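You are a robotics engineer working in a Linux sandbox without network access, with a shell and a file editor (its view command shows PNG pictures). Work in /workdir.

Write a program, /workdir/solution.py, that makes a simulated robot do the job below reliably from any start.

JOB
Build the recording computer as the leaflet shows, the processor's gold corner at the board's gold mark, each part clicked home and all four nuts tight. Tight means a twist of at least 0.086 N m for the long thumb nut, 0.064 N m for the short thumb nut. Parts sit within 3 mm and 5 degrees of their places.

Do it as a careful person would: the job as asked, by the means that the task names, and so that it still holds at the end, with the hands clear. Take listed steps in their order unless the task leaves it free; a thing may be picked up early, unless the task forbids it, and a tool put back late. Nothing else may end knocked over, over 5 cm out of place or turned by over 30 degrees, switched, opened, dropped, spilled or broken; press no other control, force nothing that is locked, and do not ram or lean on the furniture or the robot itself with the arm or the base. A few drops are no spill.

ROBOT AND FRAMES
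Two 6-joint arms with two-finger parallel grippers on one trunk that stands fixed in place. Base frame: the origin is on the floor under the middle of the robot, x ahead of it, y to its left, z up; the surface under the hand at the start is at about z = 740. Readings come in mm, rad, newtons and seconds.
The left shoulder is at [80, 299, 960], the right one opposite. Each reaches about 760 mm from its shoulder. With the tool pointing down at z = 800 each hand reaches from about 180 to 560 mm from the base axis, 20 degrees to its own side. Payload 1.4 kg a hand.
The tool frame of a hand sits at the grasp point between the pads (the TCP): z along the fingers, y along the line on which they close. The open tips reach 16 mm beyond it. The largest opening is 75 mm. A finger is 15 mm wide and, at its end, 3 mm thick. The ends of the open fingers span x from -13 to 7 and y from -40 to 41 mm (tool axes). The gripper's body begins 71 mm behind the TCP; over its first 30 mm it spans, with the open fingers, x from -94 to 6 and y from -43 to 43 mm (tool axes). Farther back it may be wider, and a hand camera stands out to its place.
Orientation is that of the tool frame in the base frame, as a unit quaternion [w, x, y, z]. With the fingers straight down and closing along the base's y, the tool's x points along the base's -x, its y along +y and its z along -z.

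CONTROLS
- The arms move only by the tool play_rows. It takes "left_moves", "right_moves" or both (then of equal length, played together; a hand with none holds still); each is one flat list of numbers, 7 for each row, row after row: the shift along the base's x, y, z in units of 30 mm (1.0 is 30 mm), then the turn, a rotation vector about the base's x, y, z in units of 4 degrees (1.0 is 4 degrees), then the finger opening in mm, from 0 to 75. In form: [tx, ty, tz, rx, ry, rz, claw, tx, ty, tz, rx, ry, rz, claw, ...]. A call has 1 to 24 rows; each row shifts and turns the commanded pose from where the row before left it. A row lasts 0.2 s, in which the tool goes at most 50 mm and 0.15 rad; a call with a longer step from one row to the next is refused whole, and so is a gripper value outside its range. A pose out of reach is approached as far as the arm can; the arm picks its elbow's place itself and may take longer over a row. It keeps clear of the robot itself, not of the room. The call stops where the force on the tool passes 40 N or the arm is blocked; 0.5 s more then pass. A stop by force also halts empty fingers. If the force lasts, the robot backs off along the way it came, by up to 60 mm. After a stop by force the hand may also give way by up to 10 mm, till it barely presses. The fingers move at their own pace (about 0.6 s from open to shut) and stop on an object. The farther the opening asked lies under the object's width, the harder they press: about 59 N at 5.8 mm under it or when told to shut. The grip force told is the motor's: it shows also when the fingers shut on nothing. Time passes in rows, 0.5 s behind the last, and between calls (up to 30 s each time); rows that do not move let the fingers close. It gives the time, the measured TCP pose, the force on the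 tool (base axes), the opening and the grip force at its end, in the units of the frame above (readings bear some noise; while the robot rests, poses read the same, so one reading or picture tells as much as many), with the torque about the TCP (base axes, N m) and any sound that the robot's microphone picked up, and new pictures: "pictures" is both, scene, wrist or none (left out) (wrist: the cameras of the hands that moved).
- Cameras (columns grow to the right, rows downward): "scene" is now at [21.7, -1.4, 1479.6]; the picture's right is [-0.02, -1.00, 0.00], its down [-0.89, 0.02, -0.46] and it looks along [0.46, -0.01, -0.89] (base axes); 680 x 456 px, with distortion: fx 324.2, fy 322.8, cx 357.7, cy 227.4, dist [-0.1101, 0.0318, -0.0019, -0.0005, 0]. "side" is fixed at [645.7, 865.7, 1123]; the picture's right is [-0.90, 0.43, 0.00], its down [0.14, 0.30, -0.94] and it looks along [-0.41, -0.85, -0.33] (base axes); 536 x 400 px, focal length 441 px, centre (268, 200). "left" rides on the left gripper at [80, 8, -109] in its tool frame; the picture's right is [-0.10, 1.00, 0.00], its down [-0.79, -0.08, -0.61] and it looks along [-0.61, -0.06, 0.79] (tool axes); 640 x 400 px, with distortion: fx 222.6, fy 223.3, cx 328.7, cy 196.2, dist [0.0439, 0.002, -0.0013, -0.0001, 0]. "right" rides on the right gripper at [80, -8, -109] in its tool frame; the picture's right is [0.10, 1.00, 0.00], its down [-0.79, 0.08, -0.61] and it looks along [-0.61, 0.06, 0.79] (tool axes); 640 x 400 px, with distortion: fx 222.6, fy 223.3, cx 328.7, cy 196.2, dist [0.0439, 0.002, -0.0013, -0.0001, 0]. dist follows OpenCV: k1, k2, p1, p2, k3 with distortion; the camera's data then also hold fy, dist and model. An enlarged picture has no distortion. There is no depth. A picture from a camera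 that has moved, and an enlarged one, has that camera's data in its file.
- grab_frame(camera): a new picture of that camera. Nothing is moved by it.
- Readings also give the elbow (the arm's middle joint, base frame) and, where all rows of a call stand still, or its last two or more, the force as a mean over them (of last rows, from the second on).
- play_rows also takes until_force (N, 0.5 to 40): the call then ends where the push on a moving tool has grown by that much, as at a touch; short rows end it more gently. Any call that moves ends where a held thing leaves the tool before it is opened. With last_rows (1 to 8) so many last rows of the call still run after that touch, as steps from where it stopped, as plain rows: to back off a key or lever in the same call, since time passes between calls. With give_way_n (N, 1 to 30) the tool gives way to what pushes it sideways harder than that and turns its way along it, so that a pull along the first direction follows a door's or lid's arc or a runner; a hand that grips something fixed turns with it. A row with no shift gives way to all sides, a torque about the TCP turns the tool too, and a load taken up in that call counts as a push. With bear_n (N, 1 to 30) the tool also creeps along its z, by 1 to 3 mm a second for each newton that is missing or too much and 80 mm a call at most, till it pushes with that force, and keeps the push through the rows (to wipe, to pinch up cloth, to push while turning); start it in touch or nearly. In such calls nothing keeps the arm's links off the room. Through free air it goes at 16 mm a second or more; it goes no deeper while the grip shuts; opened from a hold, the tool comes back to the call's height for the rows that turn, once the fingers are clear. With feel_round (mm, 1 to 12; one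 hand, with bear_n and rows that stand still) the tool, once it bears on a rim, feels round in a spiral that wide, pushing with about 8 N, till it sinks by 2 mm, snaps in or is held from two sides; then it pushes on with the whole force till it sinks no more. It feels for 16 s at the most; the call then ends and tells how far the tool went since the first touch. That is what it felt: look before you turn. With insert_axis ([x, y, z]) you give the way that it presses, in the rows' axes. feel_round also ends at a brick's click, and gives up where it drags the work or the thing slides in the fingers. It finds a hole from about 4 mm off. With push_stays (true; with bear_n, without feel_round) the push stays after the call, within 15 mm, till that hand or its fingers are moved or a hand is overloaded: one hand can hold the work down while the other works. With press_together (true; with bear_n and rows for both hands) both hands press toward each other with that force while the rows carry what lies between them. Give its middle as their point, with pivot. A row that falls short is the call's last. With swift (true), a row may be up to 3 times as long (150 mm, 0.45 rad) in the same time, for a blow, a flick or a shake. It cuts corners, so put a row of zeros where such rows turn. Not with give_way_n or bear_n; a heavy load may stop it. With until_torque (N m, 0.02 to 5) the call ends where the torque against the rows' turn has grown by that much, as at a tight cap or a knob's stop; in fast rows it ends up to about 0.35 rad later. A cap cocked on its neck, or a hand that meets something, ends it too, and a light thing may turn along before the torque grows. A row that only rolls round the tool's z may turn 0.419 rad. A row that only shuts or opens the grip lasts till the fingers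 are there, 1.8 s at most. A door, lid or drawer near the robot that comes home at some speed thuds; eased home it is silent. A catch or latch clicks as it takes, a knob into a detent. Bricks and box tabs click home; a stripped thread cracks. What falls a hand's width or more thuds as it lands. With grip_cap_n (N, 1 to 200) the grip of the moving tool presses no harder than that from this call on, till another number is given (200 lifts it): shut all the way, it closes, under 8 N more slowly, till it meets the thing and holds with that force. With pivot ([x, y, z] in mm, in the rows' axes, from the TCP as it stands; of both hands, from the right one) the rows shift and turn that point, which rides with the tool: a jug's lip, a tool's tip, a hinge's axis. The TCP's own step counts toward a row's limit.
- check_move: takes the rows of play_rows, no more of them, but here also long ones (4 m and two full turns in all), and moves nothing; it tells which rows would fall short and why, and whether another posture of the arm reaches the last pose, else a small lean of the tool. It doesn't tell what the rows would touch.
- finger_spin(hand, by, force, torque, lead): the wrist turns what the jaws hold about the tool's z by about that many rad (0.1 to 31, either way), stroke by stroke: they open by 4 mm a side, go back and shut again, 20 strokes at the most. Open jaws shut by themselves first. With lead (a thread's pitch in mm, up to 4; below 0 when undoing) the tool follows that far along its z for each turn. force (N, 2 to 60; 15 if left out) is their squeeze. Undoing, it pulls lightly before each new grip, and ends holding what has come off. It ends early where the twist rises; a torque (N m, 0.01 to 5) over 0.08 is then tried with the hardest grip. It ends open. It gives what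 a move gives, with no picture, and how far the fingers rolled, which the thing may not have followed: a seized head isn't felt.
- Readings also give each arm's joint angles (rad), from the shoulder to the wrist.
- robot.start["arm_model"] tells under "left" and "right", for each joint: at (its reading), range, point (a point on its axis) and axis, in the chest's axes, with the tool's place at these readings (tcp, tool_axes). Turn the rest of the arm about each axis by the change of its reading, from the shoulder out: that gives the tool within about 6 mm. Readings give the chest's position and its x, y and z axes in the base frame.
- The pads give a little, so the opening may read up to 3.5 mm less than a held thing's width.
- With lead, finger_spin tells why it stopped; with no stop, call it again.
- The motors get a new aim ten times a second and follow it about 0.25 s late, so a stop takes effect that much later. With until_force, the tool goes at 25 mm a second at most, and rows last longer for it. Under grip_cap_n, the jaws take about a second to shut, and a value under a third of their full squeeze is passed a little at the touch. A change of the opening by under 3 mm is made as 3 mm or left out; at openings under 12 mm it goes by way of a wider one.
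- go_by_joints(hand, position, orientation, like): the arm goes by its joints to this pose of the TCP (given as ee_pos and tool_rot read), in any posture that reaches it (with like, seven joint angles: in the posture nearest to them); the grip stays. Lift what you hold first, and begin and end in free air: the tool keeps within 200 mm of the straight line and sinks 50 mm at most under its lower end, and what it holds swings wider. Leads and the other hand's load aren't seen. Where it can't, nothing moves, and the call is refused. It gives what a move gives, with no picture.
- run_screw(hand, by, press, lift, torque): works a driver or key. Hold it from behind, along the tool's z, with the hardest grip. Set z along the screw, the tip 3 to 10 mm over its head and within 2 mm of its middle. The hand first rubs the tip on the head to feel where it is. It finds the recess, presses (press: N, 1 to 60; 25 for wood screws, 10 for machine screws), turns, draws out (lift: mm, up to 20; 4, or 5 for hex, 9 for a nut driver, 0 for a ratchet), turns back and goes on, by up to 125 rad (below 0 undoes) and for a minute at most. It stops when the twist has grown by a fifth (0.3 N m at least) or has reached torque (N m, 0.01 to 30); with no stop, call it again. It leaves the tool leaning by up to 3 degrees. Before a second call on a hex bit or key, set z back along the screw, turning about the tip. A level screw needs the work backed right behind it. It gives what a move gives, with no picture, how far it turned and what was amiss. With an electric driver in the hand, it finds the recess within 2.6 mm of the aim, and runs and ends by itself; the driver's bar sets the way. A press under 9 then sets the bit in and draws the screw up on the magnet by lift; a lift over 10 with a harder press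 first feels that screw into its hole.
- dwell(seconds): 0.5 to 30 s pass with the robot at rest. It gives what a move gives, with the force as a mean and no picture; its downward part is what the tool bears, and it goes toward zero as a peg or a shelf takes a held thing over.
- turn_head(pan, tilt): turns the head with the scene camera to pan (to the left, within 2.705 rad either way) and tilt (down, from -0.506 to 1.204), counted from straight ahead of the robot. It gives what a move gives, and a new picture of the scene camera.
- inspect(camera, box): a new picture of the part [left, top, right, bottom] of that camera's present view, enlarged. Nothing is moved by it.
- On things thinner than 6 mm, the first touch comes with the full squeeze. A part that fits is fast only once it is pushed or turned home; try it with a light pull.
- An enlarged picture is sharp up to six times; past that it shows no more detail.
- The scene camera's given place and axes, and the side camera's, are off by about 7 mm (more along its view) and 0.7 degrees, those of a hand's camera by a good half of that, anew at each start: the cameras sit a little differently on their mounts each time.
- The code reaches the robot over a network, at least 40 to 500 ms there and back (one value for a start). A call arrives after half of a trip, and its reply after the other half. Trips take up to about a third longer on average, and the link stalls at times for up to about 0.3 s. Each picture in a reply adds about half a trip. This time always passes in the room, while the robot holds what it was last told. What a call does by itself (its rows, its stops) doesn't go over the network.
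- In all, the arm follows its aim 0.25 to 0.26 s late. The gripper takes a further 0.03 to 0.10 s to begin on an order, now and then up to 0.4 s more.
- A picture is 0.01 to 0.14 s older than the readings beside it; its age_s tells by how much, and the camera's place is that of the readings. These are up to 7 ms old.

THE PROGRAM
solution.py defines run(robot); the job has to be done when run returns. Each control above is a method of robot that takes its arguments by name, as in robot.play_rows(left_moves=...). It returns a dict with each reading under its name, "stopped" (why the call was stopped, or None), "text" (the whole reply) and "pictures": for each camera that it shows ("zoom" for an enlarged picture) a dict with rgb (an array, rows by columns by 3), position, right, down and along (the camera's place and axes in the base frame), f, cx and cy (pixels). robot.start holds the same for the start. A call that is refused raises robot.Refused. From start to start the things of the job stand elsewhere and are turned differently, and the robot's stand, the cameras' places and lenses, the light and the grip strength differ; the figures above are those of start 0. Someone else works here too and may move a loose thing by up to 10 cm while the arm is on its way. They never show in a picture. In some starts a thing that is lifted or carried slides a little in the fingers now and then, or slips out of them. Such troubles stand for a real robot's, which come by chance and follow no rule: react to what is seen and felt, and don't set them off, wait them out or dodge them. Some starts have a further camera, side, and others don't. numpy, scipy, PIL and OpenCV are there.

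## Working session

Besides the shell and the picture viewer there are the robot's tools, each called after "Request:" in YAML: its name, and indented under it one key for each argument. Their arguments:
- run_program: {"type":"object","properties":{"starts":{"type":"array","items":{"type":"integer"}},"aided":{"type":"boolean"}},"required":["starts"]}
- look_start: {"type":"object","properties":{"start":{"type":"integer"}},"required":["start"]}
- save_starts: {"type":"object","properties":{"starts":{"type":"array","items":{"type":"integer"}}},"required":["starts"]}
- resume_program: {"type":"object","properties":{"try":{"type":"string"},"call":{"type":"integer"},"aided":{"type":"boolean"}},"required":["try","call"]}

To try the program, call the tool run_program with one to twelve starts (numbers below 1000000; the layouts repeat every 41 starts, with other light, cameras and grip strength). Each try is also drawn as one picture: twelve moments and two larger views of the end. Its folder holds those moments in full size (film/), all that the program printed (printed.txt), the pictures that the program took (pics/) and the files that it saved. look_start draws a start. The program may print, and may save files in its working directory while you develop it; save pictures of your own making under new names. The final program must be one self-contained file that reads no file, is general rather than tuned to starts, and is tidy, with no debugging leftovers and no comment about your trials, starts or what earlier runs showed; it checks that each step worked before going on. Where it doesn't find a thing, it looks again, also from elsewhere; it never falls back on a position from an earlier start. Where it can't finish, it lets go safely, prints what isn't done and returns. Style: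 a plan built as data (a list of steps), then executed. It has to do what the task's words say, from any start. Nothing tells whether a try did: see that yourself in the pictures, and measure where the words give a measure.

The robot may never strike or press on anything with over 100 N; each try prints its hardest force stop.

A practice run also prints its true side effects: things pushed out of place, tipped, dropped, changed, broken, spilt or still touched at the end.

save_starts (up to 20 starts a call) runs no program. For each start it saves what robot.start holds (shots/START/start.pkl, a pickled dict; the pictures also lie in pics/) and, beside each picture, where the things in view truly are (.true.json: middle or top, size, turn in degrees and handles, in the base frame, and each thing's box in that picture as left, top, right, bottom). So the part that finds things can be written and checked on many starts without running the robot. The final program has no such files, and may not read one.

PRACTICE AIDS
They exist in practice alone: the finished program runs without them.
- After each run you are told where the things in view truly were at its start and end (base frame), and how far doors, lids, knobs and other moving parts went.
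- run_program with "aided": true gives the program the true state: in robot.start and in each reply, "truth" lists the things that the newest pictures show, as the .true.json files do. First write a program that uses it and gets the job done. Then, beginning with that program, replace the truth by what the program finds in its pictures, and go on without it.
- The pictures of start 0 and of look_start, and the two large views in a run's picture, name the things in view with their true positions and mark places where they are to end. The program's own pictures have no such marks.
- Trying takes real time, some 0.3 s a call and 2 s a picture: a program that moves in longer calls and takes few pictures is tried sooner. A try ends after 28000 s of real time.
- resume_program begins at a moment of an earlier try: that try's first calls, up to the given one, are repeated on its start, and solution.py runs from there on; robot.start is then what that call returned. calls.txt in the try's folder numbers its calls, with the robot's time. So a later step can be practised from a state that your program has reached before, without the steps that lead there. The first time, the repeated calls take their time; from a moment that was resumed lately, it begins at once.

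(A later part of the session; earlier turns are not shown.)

Request:
run_program:
  starts: [2,3,20,21,22,23,24,25,26,27,28,29]
  aided: true

```text
start 2: the program ran to its end; ended at 2038 s after 1166 calls; force stops 0; side effects: none; picture: runs/039_start2/film.png
truly, at the start (base frame, mm): open computer frame middle [306.0, 127.0, 791.0], turned -94.0 degrees; processor middle [389.0, -265.0, 769.0], turned -73.0 degrees; heat sink middle [529.0, -122.0, 760.0], turned 79.0 degrees; long thumb nut middle [268.0, -108.0, 763.0], turned -11.0 degrees; long thumb nut middle [218.0, -164.0, 773.0], turned -112.0 degrees; cooling fan middle [418.0, -122.0, 750.0], turned -96.0 degrees; memory stick middle [500.0, 457.0, 766.0], turned -74.0 degrees; memory stick middle [509.0, 424.0, 766.0], turned -74.0 degrees; memory stick middle [518.0, 393.0, 766.0], turned -74.0 degrees; memory stick middle [527.0, 362.0, 766.0], turned -74.0 degrees; chip cooler middle [353.0, -112.0, 750.0], turned 0.0 degrees; graphics card middle [288.0, 440.0, 780.0], turned -83.0 degrees; sound card middle [214.0, 537.0, 757.0], turned -93.0 degrees; short thumb nut middle [212.0, -261.0, 759.0], turned -144.0 degrees; short thumb nut middle [286.0, -208.0, 748.0], turned -92.0 degrees; drive middle [405.0, -315.0, 795.0], turned -73.0 degrees
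truly, at the end (base frame, mm): open computer frame middle [307.0, 127.0, 791.0], turned -94.0 degrees; processor middle [357.0, 141.0, 774.0], turned -94.0 degrees; heat sink middle [357.0, 143.0, 797.0], turned 86.0 degrees; long thumb nut middle [361.0, 194.0, 806.0], turned -147.0 degrees; long thumb nut middle [354.0, 90.0, 808.0], turned -77.0 degrees; cooling fan middle [357.0, 143.0, 823.0], turned -4.0 degrees; memory stick middle [342.0, 39.0, 786.0], turned -94.0 degrees; memory stick middle [344.0, 60.0, 786.0], turned -94.0 degrees; memory stick middle [356.0, 224.0, 786.0], turned -94.0 degrees; memory stick middle [357.0, 246.0, 787.0], turned -94.0 degrees; chip cooler middle [221.0, 69.0, 777.0], turned -94.0 degrees; graphics card middle [249.0, 212.0, 800.0], turned -94.0 degrees; sound card middle [214.0, 537.0, 757.0], turned -93.0 degrees; short thumb nut middle [215.0, 293.0, 841.0], turned 150.0 degrees; short thumb nut middle [260.0, 290.0, 841.0], turned 85.0 degrees; drive middle [326.0, -29.0, 803.0], turned 86.0 degrees
FAILED click in the sound card the sound card cannot be brought to its place as it lies
The computer is built.

start 3: the program ran to its end; ended at 2418 s after 1430 calls; force stops 0; side effects: none; picture: runs/039_start3/film.png
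truly, at the start (base frame, mm): open computer frame middle [357.0, 131.0, 791.0], turned -4.0 degrees; processor middle [480.0, -239.0, 769.0], turned -120.0 degrees; heat sink middle [489.0, -79.0, 760.0], turned -2.0 degrees; long thumb nut middle [265.0, -106.0, 763.0], turned 59.0 degrees; long thumb nut middle [271.0, -197.0, 773.0], turned 44.0 degrees; cooling fan middle [341.0, -429.0, 750.0], turned -6.0 degrees; memory stick middle [436.0, 428.0, 766.0], turned -72.0 degrees; memory stick middle [447.0, 396.0, 766.0], turned -72.0 degrees; memory stick middle [457.0, 365.0, 766.0], turned -72.0 degrees; memory stick middle [467.0, 335.0, 766.0], turned -72.0 degrees; chip cooler middle [520.0, -419.0, 750.0], turned 36.0 degrees; graphics card middle [271.0, 416.0, 780.0], turned -77.0 degrees; sound card middle [210.0, 422.0, 779.0], turned -77.0 degrees; short thumb nut middle [276.0, -246.0, 758.0], turned -58.0 degrees; drive middle [453.0, -284.0, 795.0], turned -120.0 degrees; drive middle [435.0, -315.0, 795.0], turned -120.0 degrees
truly, at the end (base frame, mm): open computer frame middle [373.0, 134.0, 791.0], turned -6.0 degrees; processor middle [359.0, 185.0, 774.0], turned -6.0 degrees; heat sink middle [361.0, 186.0, 797.0], turned -5.0 degrees; long thumb nut middle [411.0, 180.0, 806.0], turned -68.0 degrees; long thumb nut middle [308.0, 190.0, 808.0], turned 49.0 degrees; cooling fan middle [361.0, 186.0, 823.0], turned 174.0 degrees; memory stick middle [255.0, 188.0, 786.0], turned -5.0 degrees; memory stick middle [277.0, 186.0, 786.0], turned 174.0 degrees; memory stick middle [440.0, 169.0, 786.0], turned -6.0 degrees; memory stick middle [462.0, 167.0, 786.0], turned 174.0 degrees; chip cooler middle [428.0, 46.0, 777.0], turned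 84.0 degrees; graphics card middle [286.0, 79.0, 800.0], turned -6.0 degrees; sound card middle [263.0, 38.0, 801.0], turned -7.0 degrees; short thumb nut middle [209.0, 92.0, 841.0], turned -4.0 degrees; short thumb nut middle [204.0, 47.0, 841.0], turned 8.0 degrees; drive middle [530.0, 148.0, 803.0], turned -5.0 degrees
The computer is built.

start 20: the program ran to its end; ended at 1927 s after 1135 calls; force stops 0; side effects: none; picture: runs/039_start20/film.png
truly, at the start (base frame, mm): open computer frame middle [406.0, 115.0, 791.0], turned -96.0 degrees; processor middle [518.0, -216.0, 769.0], turned -84.0 degrees; heat sink middle [400.0, -222.0, 760.0], turned -92.0 degrees; long thumb nut middle [274.0, -118.0, 763.0], turned 147.0 degrees; long thumb nut middle [225.0, -203.0, 773.0], turned 135.0 degrees; cooling fan middle [486.0, -435.0, 750.0], turned 135.0 degrees; memory stick middle [472.0, 480.0, 766.0], turned -73.0 degrees; memory stick middle [483.0, 447.0, 766.0], turned -73.0 degrees; memory stick middle [492.0, 417.0, 766.0], turned -73.0 degrees; memory stick middle [502.0, 386.0, 766.0], turned -73.0 degrees; chip cooler middle [491.0, -137.0, 750.0], turned 47.0 degrees; graphics card middle [333.0, 430.0, 780.0], turned -99.0 degrees; sound card middle [278.0, 458.0, 779.0], turned -99.0 degrees; short thumb nut middle [222.0, -242.0, 758.0], turned -65.0 degrees; short thumb nut middle [299.0, -227.0, 748.0], turned 39.0 degrees; drive middle [523.0, -268.0, 795.0], turned -84.0 degrees
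truly, at the end (base frame, mm): open computer frame middle [405.0, 115.0, 791.0], turned -96.0 degrees; processor middle [457.0, 128.0, 774.0], turned -96.0 degrees; heat sink middle [457.0, 129.0, 797.0], turned -96.0 degrees; long thumb nut middle [463.0, 180.0, 806.0], turned -142.0 degrees; long thumb nut middle [452.0, 76.0, 808.0], turned -7.0 degrees; cooling fan middle [457.0, 130.0, 823.0], turned 174.0 degrees; memory stick middle [438.0, 26.0, 786.0], turned -96.0 degrees; memory stick middle [440.0, 47.0, 786.0], turned -96.0 degrees; memory stick middle [458.0, 210.0, 786.0], turned -96.0 degrees; memory stick middle [460.0, 232.0, 786.0], turned -96.0 degrees; chip cooler middle [317.0, 61.0, 777.0], turned 174.0 degrees; graphics card middle [351.0, 203.0, 800.0], turned -96.0 degrees; sound card middle [310.0, 225.0, 800.0], turned -97.0 degrees; short thumb nut middle [412.0, -109.0, 748.0], turned -124.0 degrees; short thumb nut middle [365.0, 280.0, 841.0], turned 62.0 degrees; drive middle [419.0, -42.0, 803.0], turned 84.0 degrees
FAILED screw on short nut 2 the short nut has left the hand
The computer is built.

start 21: the program ran to its end; ended at 2088 s after 1192 calls; force stops 0; side effects: none; picture: runs/039_start21/film.png
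truly, at the start (base frame, mm): open computer frame middle [363.0, 13.0, 791.0], turned -89.0 degrees; processor middle [435.0, -320.0, 769.0], turned -90.0 degrees; heat sink middle [400.0, -218.0, 760.0], turned 174.0 degrees; long thumb nut middle [193.0, -167.0, 763.0], turned 116.0 degrees; long thumb nut middle [205.0, -295.0, 773.0], turned -90.0 degrees; cooling fan middle [296.0, -469.0, 750.0], turned 5.0 degrees; memory stick middle [461.0, 336.0, 766.0], turned -84.0 degrees; memory stick middle [465.0, 302.0, 766.0], turned -84.0 degrees; memory stick middle [468.0, 270.0, 766.0], turned -84.0 degrees; memory stick middle [471.0, 239.0, 766.0], turned -84.0 degrees; chip cooler middle [578.0, -397.0, 750.0], turned 66.0 degrees; graphics card middle [279.0, 345.0, 780.0], turned -104.0 degrees; sound card middle [482.0, 468.0, 748.0], turned -158.0 degrees; short thumb nut middle [275.0, -353.0, 748.0], turned -134.0 degrees; short thumb nut middle [320.0, -410.0, 748.0], turned 60.0 degrees; drive middle [435.0, -372.0, 795.0], turned -90.0 degrees
truly, at the end (base frame, mm): open computer frame middle [362.0, 14.0, 791.0], turned -89.0 degrees; processor middle [412.0, 33.0, 774.0], turned -89.0 degrees; heat sink middle [413.0, 31.0, 797.0], turned 91.0 degrees; long thumb nut middle [413.0, -19.0, 806.0], turned -151.0 degrees; long thumb nut middle [411.0, 85.0, 808.0], turned 61.0 degrees; cooling fan middle [413.0, 31.0, 823.0], turned 91.0 degrees; memory stick middle [463.0, 364.0, 752.0], turned 96.0 degrees; memory stick middle [402.0, 115.0, 786.0], turned -89.0 degrees; memory stick middle [406.0, -49.0, 786.0], turned -89.0 degrees; memory stick middle [406.0, -71.0, 786.0], turned -88.0 degrees; chip cooler middle [282.0, -52.0,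 777.0], turned -89.0 degrees; graphics card middle [297.0, 93.0, 800.0], turned -89.0 degrees; sound card middle [254.0, 110.0, 800.0], turned -90.0 degrees; short thumb nut middle [301.0, 171.0, 841.0], turned 27.0 degrees; short thumb nut middle [256.0, 170.0, 841.0], turned 161.0 degrees; drive middle [396.0, -113.0, 803.0], turned 92.0 degrees
FAILED click in memory stick 3 the memory stick is not as it was seen
The computer is built.

start 22: the program ran to its end; ended at 2662 s after 1599 calls; force stops 0; side effects: none; picture: runs/039_start22/film.png
truly, at the start (base frame, mm): open computer frame middle [476.0, 56.0, 791.0], turned -75.0 degrees; processor middle [488.0, -206.0, 769.0], turned -80.0 degrees; heat sink middle [601.0, -371.0, 760.0], turned -2.0 degrees; long thumb nut middle [349.0, -184.0, 763.0], turned -54.0 degrees; long thumb nut middle [281.0, -233.0, 773.0], turned 160.0 degrees; cooling fan middle [472.0, -428.0, 750.0], turned -47.0 degrees; memory stick middle [525.0, 399.0, 766.0], turned -90.0 degrees; memory stick middle [525.0, 365.0, 766.0], turned -90.0 degrees; memory stick middle [525.0, 333.0, 766.0], turned -90.0 degrees; memory stick middle [525.0, 301.0, 766.0], turned -90.0 degrees; chip cooler middle [696.0, -188.0, 750.0], turned -103.0 degrees; graphics card middle [550.0, 496.0, 752.0], turned 160.0 degrees; sound card middle [303.0, 493.0, 756.0], turned -106.0 degrees; short thumb nut middle [343.0, -270.0, 748.0], turned -68.0 degrees; short thumb nut middle [373.0, -358.0, 748.0], turned -88.0 degrees; drive middle [497.0, -258.0, 795.0], turned -80.0 degrees
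truly, at the end (base frame, mm): open computer frame middle [475.0, 56.0, 791.0], turned -75.0 degrees; processor middle [519.0, 87.0, 774.0], turned -75.0 degrees; heat sink middle [521.0, 85.0, 797.0], turned 105.0 degrees; long thumb nut middle [532.0, 36.0, 806.0], turned -81.0 degrees; long thumb nut middle [506.0, 136.0, 808.0], turned -19.0 degrees; cooling fan middle [521.0, 85.0, 823.0], turned 15.0 degrees; memory stick middle [538.0, -17.0, 786.0], turned -75.0 degrees; memory stick middle [484.0, 184.0, 786.0], turned -75.0 degrees; memory stick middle [490.0, 163.0, 786.0], turned -75.0 degrees; memory stick middle [532.0, 5.0, 786.0], turned -75.0 degrees; chip cooler middle [413.0, -27.0, 777.0], turned 15.0 degrees; graphics card middle [394.0, 117.0, 800.0], turned -75.0 degrees; sound card middle [347.0, 125.0, 801.0], turned -77.0 degrees; short thumb nut middle [379.0, 195.0, 841.0], turned 63.0 degrees; short thumb nut middle [335.0, 183.0, 841.0], turned 115.0 degrees; drive middle [537.0, -59.0, 803.0], turned 105.0 degrees
The computer is built.

start 23: the program ran to its end; ended at 3237 s after 1697 calls; force stops 0; side effects: none; picture: runs/039_start23/film.png
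truly, at the start (base frame, mm): open computer frame middle [349.0, 48.0, 791.0], turned 2.0 degrees; processor middle [430.0, -282.0, 769.0], turned -84.0 degrees; heat sink middle [291.0, -171.0, 760.0], turned -75.0 degrees; long thumb nut middle [173.0, -159.0, 763.0], turned 35.0 degrees; long thumb nut middle [219.0, -277.0, 773.0], turned 103.0 degrees; cooling fan middle [569.0, -228.0, 750.0], turned 3.0 degrees; memory stick middle [481.0, 412.0, 766.0], turned -93.0 degrees; memory stick middle [479.0, 377.0, 766.0], turned -93.0 degrees; memory stick middle [478.0, 346.0, 766.0], turned -93.0 degrees; memory stick middle [476.0, 314.0, 766.0], turned -93.0 degrees; chip cooler middle [444.0, -176.0, 750.0], turned 164.0 degrees; graphics card middle [278.0, 420.0, 780.0], turned -81.0 degrees; sound card middle [416.0, 246.0, 748.0], turned -2.0 degrees; short thumb nut middle [346.0, -269.0, 748.0], turned 145.0 degrees; short thumb nut middle [348.0, -369.0, 748.0], turned -155.0 degrees; drive middle [436.0, -334.0, 795.0], turned -84.0 degrees
truly, at the end (base frame, mm): open computer frame middle [349.0, 47.0, 791.0], turned 2.0 degrees; processor middle [329.0, 97.0, 774.0], turned 2.0 degrees; heat sink middle [331.0, 97.0, 798.0], turned -178.0 degrees; long thumb nut middle [173.0, -159.0, 763.0], turned 35.0 degrees; long thumb nut middle [381.0, 99.0, 806.0], turned 67.0 degrees; cooling fan middle [331.0, 97.0, 823.0], turned -178.0 degrees; memory stick middle [481.0, 411.0, 766.0], turned -93.0 degrees; memory stick middle [248.0, 86.0, 786.0], turned -178.0 degrees; memory stick middle [412.0, 92.0, 786.0], turned -178.0 degrees; memory stick middle [434.0, 93.0, 786.0], turned -178.0 degrees; chip cooler middle [417.0, -32.0, 777.0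], turned -178.0 degrees; graphics card middle [272.0, -19.0, 800.0], turned 2.0 degrees; sound card middle [254.0, -63.0, 800.0], turned 1.0 degrees; short thumb nut middle [195.0, -62.0, 841.0], turned 27.0 degrees; short thumb nut middle [193.0, -17.0, 841.0], turned -38.0 degrees; drive middle [475.0, 82.0, 803.0], turned -178.0 degrees
FAILED screw on long nut 1 the long nut is not as it was seen
FAILED click in memory stick 3 the memory stick cannot be brought to its place as it lies
The computer is built.

start 24: the program ran to its end; ended at 1968 s after 1199 calls; force stops 0; side effects: none; picture: runs/039_start24/film.png
truly, at the start (base frame, mm): open computer frame middle [358.0, 86.0, 791.0], turned 165.0 degrees; processor middle [465.0, -180.0, 769.0], turned -91.0 degrees; heat sink middle [311.0, -170.0, 760.0], turned -9.0 degrees; long thumb nut middle [217.0, -128.0, 763.0], turned 23.0 degrees; long thumb nut middle [250.0, -239.0, 748.0], turned 93.0 degrees; cooling fan middle [312.0, -466.0, 750.0], turned 52.0 degrees; memory stick middle [457.0, 421.0, 766.0], turned -100.0 degrees; memory stick middle [451.0, 387.0, 766.0], turned -100.0 degrees; memory stick middle [445.0, 355.0, 766.0], turned -100.0 degrees; memory stick middle [439.0, 324.0, 766.0], turned -100.0 degrees; chip cooler middle [563.0, -330.0, 750.0], turned -1.0 degrees; graphics card middle [280.0, 414.0, 780.0], turned -99.0 degrees; sound card middle [225.0, 442.0, 779.0], turned -99.0 degrees; short thumb nut middle [332.0, -290.0, 748.0], turned -130.0 degrees; short thumb nut middle [463.0, -351.0, 748.0], turned 13.0 degrees; drive middle [464.0, -232.0, 795.0], turned -91.0 degrees
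truly, at the end (base frame, mm): open computer frame middle [358.0, 86.0, 791.0], turned 165.0 degrees; processor middle [363.0, 33.0, 774.0], turned 165.0 degrees; heat sink middle [364.0, 34.0, 798.0], turned -15.0 degrees; long thumb nut middle [414.0, 20.0, 806.0], turned -70.0 degrees; long thumb nut middle [250.0, -239.0, 749.0], turned 92.0 degrees; cooling fan middle [365.0, 34.0, 823.0], turned 75.0 degrees; memory stick middle [265.0, 67.0, 786.0], turned 165.0 degrees; memory stick middle [286.0, 62.0, 786.0], turned 165.0 degrees; memory stick middle [445.0, 20.0, 786.0], turned -15.0 degrees; memory stick middle [466.0, 15.0, 786.0], turned -15.0 degrees; chip cooler middle [317.0, 181.0, 777.0], turned -15.0 degrees; graphics card middle [452.0, 127.0, 800.0], turned 165.0 degrees; sound card middle [481.0, 164.0, 800.0], turned 165.0 degrees; short thumb nut middle [538.0, 145.0, 841.0], turned -68.0 degrees; short thumb nut middle [527.0, 102.0, 841.0], turned -58.0 degrees; drive middle [228.0, 89.0, 803.0], turned -15.0 degrees
FAILED screw on long nut 2 the long nut cannot be brought to its place as it lies
The computer is built.

start 25: the program ran to its end; ended at 2129 s after 1129 calls; force stops 0; side effects: none; picture: runs/039_start25/film.png
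truly, at the start (base frame, mm): open computer frame middle [391.0, 177.0, 791.0], turned -87.0 degrees; processor middle [555.0, -72.0, 769.0], turned -106.0 degrees; heat sink middle [417.0, -120.0, 760.0], turned -75.0 degrees; long thumb nut middle [326.0, -62.0, 773.0], turned 19.0 degrees; long thumb nut middle [275.0, -148.0, 763.0], turned 32.0 degrees; cooling fan middle [377.0, -339.0, 750.0], turned -49.0 degrees; memory stick middle [595.0, 500.0, 766.0], turned -97.0 degrees; memory stick middle [590.0, 466.0, 766.0], turned -97.0 degrees; memory stick middle [586.0, 434.0, 766.0], turned -97.0 degrees; memory stick middle [582.0, 402.0, 766.0], turned -97.0 degrees; chip cooler middle [576.0, 338.0, 750.0], turned -115.0 degrees; graphics card middle [385.0, 515.0, 780.0], turned -85.0 degrees; sound card middle [322.0, 605.0, 757.0], turned -111.0 degrees; short thumb nut middle [317.0, -147.0, 758.0], turned -87.0 degrees; short thumb nut middle [470.0, -225.0, 748.0], turned 46.0 degrees; drive middle [541.0, -122.0, 795.0], turned -106.0 degrees
truly, at the end (base frame, mm): open computer frame middle [391.0, 177.0, 791.0], turned -87.0 degrees; processor middle [440.0, 198.0, 774.0], turned -87.0 degrees; heat sink middle [441.0, 198.0, 798.0], turned -87.0 degrees; long thumb nut middle [443.0, 146.0, 806.0], turned -66.0 degrees; long thumb nut middle [281.0, -171.0, 748.0], turned 13.0 degrees; cooling fan middle [441.0, 197.0, 823.0], turned 3.0 degrees; memory stick middle [426.0, 301.0, 786.0], turned -87.0 degrees; memory stick middle [427.0, 279.0, 786.0], turned -87.0 degrees; memory stick middle [436.0, 115.0, 786.0], turned -87.0 degrees; memory stick middle [437.0, 93.0, 786.0], turned -87.0 degrees; chip cooler middle [313.0, 109.0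, 777.0], turned 93.0 degrees; graphics card middle [323.0, 254.0, 800.0], turned -87.0 degrees; sound card middle [279.0, 270.0, 800.0], turned -88.0 degrees; short thumb nut middle [324.0, 333.0, 841.0], turned 154.0 degrees; short thumb nut middle [279.0, 330.0, 841.0], turned -128.0 degrees; drive middle [428.0, 52.0, 803.0], turned 93.0 degrees
FAILED screw on long nut 1 the right arm did not get there
The computer is built.

start 26: the program ran to its end; ended at 2190 s after 1184 calls; force stops 0; side effects: none; picture: runs/039_start26/film.png
truly, at the start (base frame, mm): open computer frame middle [445.0, 3.0, 791.0], turned 3.0 degrees; processor middle [628.0, -313.0, 769.0], turned -92.0 degrees; heat sink middle [473.0, -284.0, 760.0], turned -72.0 degrees; long thumb nut middle [432.0, -163.0, 763.0], turned 174.0 degrees; long thumb nut middle [302.0, -198.0, 773.0], turned -136.0 degrees; cooling fan middle [470.0, -415.0, 750.0], turned 109.0 degrees; memory stick middle [524.0, 289.0, 766.0], turned -82.0 degrees; memory stick middle [529.0, 255.0, 766.0], turned -82.0 degrees; memory stick middle [534.0, 223.0, 766.0], turned -82.0 degrees; memory stick middle [539.0, 191.0, 766.0], turned -82.0 degrees; chip cooler middle [583.0, -190.0, 750.0], turned -50.0 degrees; graphics card middle [560.0, 440.0, 752.0], turned -166.0 degrees; sound card middle [317.0, 369.0, 779.0], turned -104.0 degrees; short thumb nut middle [385.0, -322.0, 748.0], turned -150.0 degrees; short thumb nut middle [283.0, -458.0, 748.0], turned 160.0 degrees; drive middle [626.0, -365.0, 795.0], turned -92.0 degrees
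truly, at the end (base frame, mm): open computer frame middle [445.0, 3.0, 791.0], turned 3.0 degrees; processor middle [424.0, 52.0, 774.0], turned 3.0 degrees; heat sink middle [426.0, 53.0, 797.0], turned 3.0 degrees; long thumb nut middle [477.0, 55.0, 806.0], turned 122.0 degrees; long thumb nut middle [373.0, 49.0, 808.0], turned -54.0 degrees; cooling fan middle [426.0, 53.0, 823.0], turned -177.0 degrees; memory stick middle [343.0, 40.0, 786.0], turned -176.0 degrees; memory stick middle [321.0, 38.0, 786.0], turned -177.0 degrees; memory stick middle [507.0, 49.0, 786.0], turned -177.0 degrees; memory stick middle [529.0, 50.0, 786.0], turned -177.0 degrees; chip cooler middle [514.0, -75.0, 777.0], turned 3.0 degrees; graphics card middle [369.0, -65.0, 800.0], turned 3.0 degrees; sound card middle [352.0, -109.0, 800.0], turned 2.0 degrees; short thumb nut middle [293.0, -109.0, 841.0], turned 87.0 degrees; short thumb nut middle [290.0, -64.0, 841.0], turned 121.0 degrees; drive middle [626.0, -365.0, 795.0], turned -92.0 degrees
FAILED click in drive 1 the drive cannot be brought to its place as it lies
The computer is built.

start 27: the program ran to its end; ended at 2664 s after 1713 calls; force stops 0; side effects: none; picture: runs/039_start27/film.png
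truly, at the start (base frame, mm): open computer frame middle [382.0, 12.0, 791.0], turned -3.0 degrees; processor middle [537.0, -324.0, 769.0], turned -118.0 degrees; heat sink middle [314.0, -363.0, 760.0], turned -85.0 degrees; long thumb nut middle [295.0, -213.0, 763.0], turned -83.0 degrees; long thumb nut middle [206.0, -155.0, 763.0], turned -56.0 degrees; cooling fan middle [403.0, -557.0, 750.0], turned -139.0 degrees; memory stick middle [425.0, 315.0, 766.0], turned -70.0 degrees; memory stick middle [437.0, 283.0, 766.0], turned -70.0 degrees; memory stick middle [448.0, 253.0, 766.0], turned -70.0 degrees; memory stick middle [459.0, 223.0, 766.0], turned -70.0 degrees; chip cooler middle [329.0, -489.0, 750.0], turned -100.0 degrees; graphics card middle [376.0, 439.0, 760.0], turned -17.0 degrees; sound card middle [235.0, 407.0, 779.0], turned -101.0 degrees; short thumb nut middle [174.0, -336.0, 758.0], turned -71.0 degrees; short thumb nut middle [182.0, -468.0, 748.0], turned -132.0 degrees; drive middle [512.0, -370.0, 795.0], turned -118.0 degrees
truly, at the end (base frame, mm): open computer frame middle [386.0, 7.0, 791.0], turned -1.0 degrees; processor middle [369.0, 57.0, 774.0], turned -1.0 degrees; heat sink middle [370.0, 58.0, 797.0], turned -1.0 degrees; long thumb nut middle [421.0, 57.0, 806.0], turned 150.0 degrees; long thumb nut middle [317.0, 58.0, 808.0], turned 83.0 degrees; cooling fan middle [371.0, 58.0, 823.0], turned -91.0 degrees; memory stick middle [265.0, 51.0, 786.0], turned 179.0 degrees; memory stick middle [287.0, 51.0, 786.0], turned 179.0 degrees; memory stick middle [451.0, 48.0, 786.0], turned 179.0 degrees; memory stick middle [473.0, 48.0, 786.0], turned 179.0 degrees; chip cooler middle [449.0, -76.0, 777.0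], turned -91.0 degrees; graphics card middle [634.0, -294.0, 752.0], turned 152.0 degrees; sound card middle [346.0, -259.0, 750.0], turned 156.0 degrees; short thumb nut middle [226.0, -94.0, 841.0], turned -82.0 degrees; short thumb nut middle [182.0, -468.0, 748.0], turned -132.0 degrees; drive middle [542.0, 35.0, 803.0], turned -1.0 degrees
FAILED click in the graphics card the graphics card is not to be made out in the other hand
The left arm stays where it is: there is no room for the graphics card.
FAILED click in the sound card the sound card does not go home
FAILED screw on short nut 1 the short nut is not as it was seen
The computer is built.

start 28: the program ran to its end; ended at 2204 s after 1250 calls; force stops 0; side effects: none; picture: runs/039_start28/film.png
truly, at the start (base frame, mm): open computer frame middle [306.0, 21.0, 791.0], turned -96.0 degrees; processor middle [480.0, -268.0, 769.0], turned -108.0 degrees; heat sink middle [330.0, -256.0, 760.0], turned -77.0 degrees; long thumb nut middle [188.0, -208.0, 763.0], turned -19.0 degrees; long thumb nut middle [243.0, -296.0, 763.0], turned -94.0 degrees; cooling fan middle [219.0, -507.0, 750.0], turned -131.0 degrees; memory stick middle [465.0, 385.0, 766.0], turned -105.0 degrees; memory stick middle [456.0, 352.0, 766.0], turned -105.0 degrees; memory stick middle [448.0, 321.0, 766.0], turned -105.0 degrees; memory stick middle [439.0, 290.0, 766.0], turned -105.0 degrees; chip cooler middle [534.0, -58.0, 750.0], turned -179.0 degrees; graphics card middle [275.0, 349.0, 780.0], turned -103.0 degrees; sound card middle [222.0, 381.0, 779.0], turned -103.0 degrees; short thumb nut middle [181.0, -368.0, 758.0], turned -94.0 degrees; short thumb nut middle [363.0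, -363.0, 748.0], turned -111.0 degrees; drive middle [464.0, -317.0, 795.0], turned -108.0 degrees
truly, at the end (base frame, mm): open computer frame middle [325.0, 21.0, 791.0], turned -96.0 degrees; processor middle [376.0, 33.0, 774.0], turned -96.0 degrees; heat sink middle [377.0, 34.0, 797.0], turned -95.0 degrees; long thumb nut middle [382.0, 85.0, 806.0], turned -83.0 degrees; long thumb nut middle [371.0, -18.0, 808.0], turned -127.0 degrees; cooling fan middle [377.0, 34.0, 823.0], turned 84.0 degrees; memory stick middle [358.0, -69.0, 786.0], turned -96.0 degrees; memory stick middle [360.0, -47.0, 786.0], turned -96.0 degrees; memory stick middle [377.0, 116.0, 786.0], turned -96.0 degrees; memory stick middle [379.0, 138.0, 786.0], turned -96.0 degrees; chip cooler middle [237.0, -35.0, 777.0], turned 84.0 degrees; graphics card middle [270.0, 107.0, 800.0], turned -96.0 degrees; sound card middle [228.0, 130.0, 800.0], turned -97.0 degrees; short thumb nut middle [181.0, -368.0, 758.0], turned -94.0 degrees; short thumb nut middle [283.0, 185.0, 841.0], turned -126.0 degrees; drive middle [339.0, -137.0, 803.0], turned 84.0 degrees
FAILED screw on short nut 2 the right arm did not get there
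The computer is built.

start 29: the program ran to its end; ended at 2042 s after 1220 calls; force stops 0; side effects: none; picture: runs/039_start29/film.png
truly, at the start (base frame, mm): open computer frame middle [341.0, 130.0, 791.0], turned -94.0 degrees; processor middle [493.0, -149.0, 769.0], turned -90.0 degrees; heat sink middle [274.0, -160.0, 760.0], turned 88.0 degrees; long thumb nut middle [420.0, -79.0, 763.0], turned -2.0 degrees; long thumb nut middle [195.0, -234.0, 773.0], turned -89.0 degrees; cooling fan middle [465.0, -341.0, 750.0], turned -176.0 degrees; memory stick middle [445.0, 454.0, 766.0], turned -82.0 degrees; memory stick middle [449.0, 420.0, 766.0], turned -82.0 degrees; memory stick middle [454.0, 389.0, 766.0], turned -82.0 degrees; memory stick middle [459.0, 357.0, 766.0], turned -82.0 degrees; chip cooler middle [528.0, 146.0, 750.0], turned -43.0 degrees; graphics card middle [296.0, 441.0, 780.0], turned -86.0 degrees; sound card middle [236.0, 455.0, 779.0], turned -86.0 degrees; short thumb nut middle [181.0, -300.0, 758.0], turned -13.0 degrees; short thumb nut middle [330.0, -273.0, 748.0], turned -19.0 degrees; drive middle [493.0, -201.0, 795.0], turned -90.0 degrees
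truly, at the end (base frame, mm): open computer frame middle [341.0, 130.0, 791.0], turned -94.0 degrees; processor middle [391.0, 144.0, 774.0], turned -94.0 degrees; heat sink middle [391.0, 146.0, 797.0], turned 86.0 degrees; long thumb nut middle [395.0, 197.0, 806.0], turned 30.0 degrees; long thumb nut middle [389.0, 93.0, 808.0], turned -14.0 degrees; cooling fan middle [391.0, 147.0, 823.0], turned -93.0 degrees; memory stick middle [377.0, 42.0, 786.0], turned -93.0 degrees; memory stick middle [379.0, 63.0, 786.0], turned -94.0 degrees; memory stick middle [389.0, 227.0, 786.0], turned -94.0 degrees; memory stick middle [391.0, 249.0, 787.0], turned -94.0 degrees; chip cooler middle [255.0, 71.0, 777.0], turned 86.0 degrees; graphics card middle [283.0, 214.0, 800.0], turned -94.0 degrees; sound card middle [240.0, 236.0, 801.0], turned -95.0 degrees; short thumb nut middle [248.0, 295.0, 841.0], turned 159.0 degrees; short thumb nut middle [293.0, 292.0, 841.0], turned 134.0 degrees; drive middle [361.0, -27.0, 803.0], turned 86.0 degrees
The computer is built.
```

```bash
cd /workdir; wc -l src/*; python dev/tab.py 039
```

```text
      0 src/__pycache__
    264 src/a_geometry.py
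    311 src/b_models.py
    454 src/c_vision.py
    252 src/d_finding.py
     51 src/devlog.py
    356 src/e_arm.py
    253 src/f_bench.py
    310 src/g_planning.py
    475 src/h_skills.py
      6 src/header.txt
     94 src/i_job.py
   2826 total
2 sound card @781 <>  !786(cannot be brought to its place as ) <>  !790(cannot be brought to its place as ) <>  !794(cannot be brought to its place as ) <>  !798(cannot be brought to its place as ) FAILED
2 short nut 1 @800 <l15-l15>  !805(needs another grasp) <l30-l30> i
2 short nut 2 @937 <l30-l30>  !941(needs another grasp) <l30-l30> i
3 processor @61 <r15-r15> i !123(the processor sits askew) <l0-l0> i
3 fan @530 <r30-r30> iii*16 
3 short nut 2 @1099 <r34-r30-l30-l45-l0-l0> s !1170(is not as it was seen) <l30-l45-l0-l0>  !1199(needs another grasp) <l0-l0> i
20 fan @425 <r30-r30> ii*20 
20 short nut 2 @971 <l15-l15>  !975(needs another grasp) <l15-l15>  !978(needs another grasp) <l30-l30>  !981(needs another grasp) <r15-r15-l0-l0>  !1027(has left the hand) FAILED
21 memory stick 3 @579 <l2-l0>  !595(has left the hand) <l7-la65-ra39-r30>  !636(the fingers met something beside t) <l7-la65-ra39-r30>  !641(is not as it was seen) <l15-la66-ra39-r30>  !675(is not as it was seen) FAILED
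22 chip cooler @693 <r45-r45> siiiiiiii !928(the chip cooler does not go home) <r48-r49> si*20 
22 sound card @1027 <l25-la49-ra45-r15>  !1044(was not caught) <l10-la45-ra45-r15>  !1085(was not caught) <l40-la55-ra45-r15> i*12 
22 drive 1 @1528 <r30-r30>  !1553(the right arm did not get there) <r35-r30> i*16 
23 long nut 1 @313 <l0-l0>  !317(is not as it was seen) <r5-r60-r0-r0>  !357(the fingers met something beside t) <r3-r60-r0-r0>  !373(was not caught) <l20-l45-r0-r0>  !410(is not as it was seen) FAILED
23 fan @415 <r30-r30>  !419(the fan is not as it was seen) <r15-r15> ii*16 
23 memory stick 3 @669 <>  !674(cannot be brought to its place as ) <>  !678(cannot be brought to its place as ) <>  !682(cannot be brought to its place as ) <>  !686(cannot be brought to its place as ) FAILED
23 sound card @777 <l19-la36-ra79-r30>  !814(was not caught) <l8-l16-r45-ra69-la66-l30>  !862(needs another grasp) <l42-la72-ra34-r15>  !879(was not caught) <l4-la52-ra58-ra45-la69-l0> isi*9 
23 short nut 2 @1010 <r0-r0>  !1016(needs another grasp) <r0-r0> si !1301(the nut is not between the fingers) 
24 long nut 1 @140 <l0-l0> ii
24 long nut 2 @303 <r0-r0>  !308(is not as it was seen) <>  !326(cannot be brought to its place as ) <>  !326(cannot be brought to its place as ) <>  !326(cannot be brought to its place as ) FAILED
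24 memory stick 3 @371 <l4-l0> ii*12 
24 chip cooler @572 <r30-r30> ii*9 
24 short nut 2 @742 <r0-r0-l15-l15>  !748(is not as it was seen) <l30-l30>  !771(needs another grasp) <l30-l30> i
24 short nut 1 @892 <r0-r0-l15-l15> ii
25 long nut 1 @309 <r15-r7-l52-l30>  !314(is not as it was seen) <>  !346(cannot be brought to its place as ) <r35-r38-l52-l30>  !351(the right arm did not get there) <r35-r38-l52-l30>  !355(the right arm did not get there) FAILED
26 memory stick 2 @491 <l15-l15> sii*12 
26 drive 1 @1165 <>  !1171(the drive cannot be brought to its) <>  !1175(the drive cannot be brought to its) <>  !1179(the drive cannot be brought to its) <>  !1183(the drive cannot be brought to its) FAILED
27 graphics card @663 <l4-la76-ra74-r15> s !686(is not to be made out in the other) <l63-la65-ra74-r15>  !692(is not to be made out in the other) <l65-la65-ra59-r0>  !698(is not to be made out in the other) <l65-la65-ra88-r30>  !704(is not to be made out in the other) FAILED
27 sound card @707  !708(wrong part) <l15-l15> iiiiiiii !986(does not go home) <l23-l16> iiiiiiii !1214(does not go home) <l24-l16> iiisiiiii !1452(does not go home) FAILED
27 short nut 1 @1465 <>  !1470(cannot be brought to its place as ) <>  !1474(cannot be brought to its place as ) <>  !1478(cannot be brought to its place as ) <r34-r30-r45-r45>  !1482(is not as it was seen) FAILED
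28 processor @87 <>  !94(the processor is not as it was see) <r0-r0> i
28 chip cooler @757 <r15-r15>  !763(the chip cooler is not as it was s) <l30-l30> i*20 
28 short nut 1 @924 <r15-r15>  !938(has left the hand) <r46-r30-r15-r15> i
28 short nut 2 @1123  !1126(no short nut was in sight) <r32-r45-r15-r15>  !1132(the right arm did not get there) <r32-r45-r15-r15>  !1136(the right arm did not get there) <r32-r45-r15-r15>  !1140(the right arm did not get there) FAILED
29 fan @427 <r30-r30> ii*16 
29 short nut 1 @806 <r0-r0-l0-l0> ii
29 short nut 2 @977 <r31-r30-l45-l45>  !981(is not as it was seen) <r30-r30-l0-l0>  !1011(needs another grasp) <l0-l0> iwc: src/__pycache__: Is a directory
```

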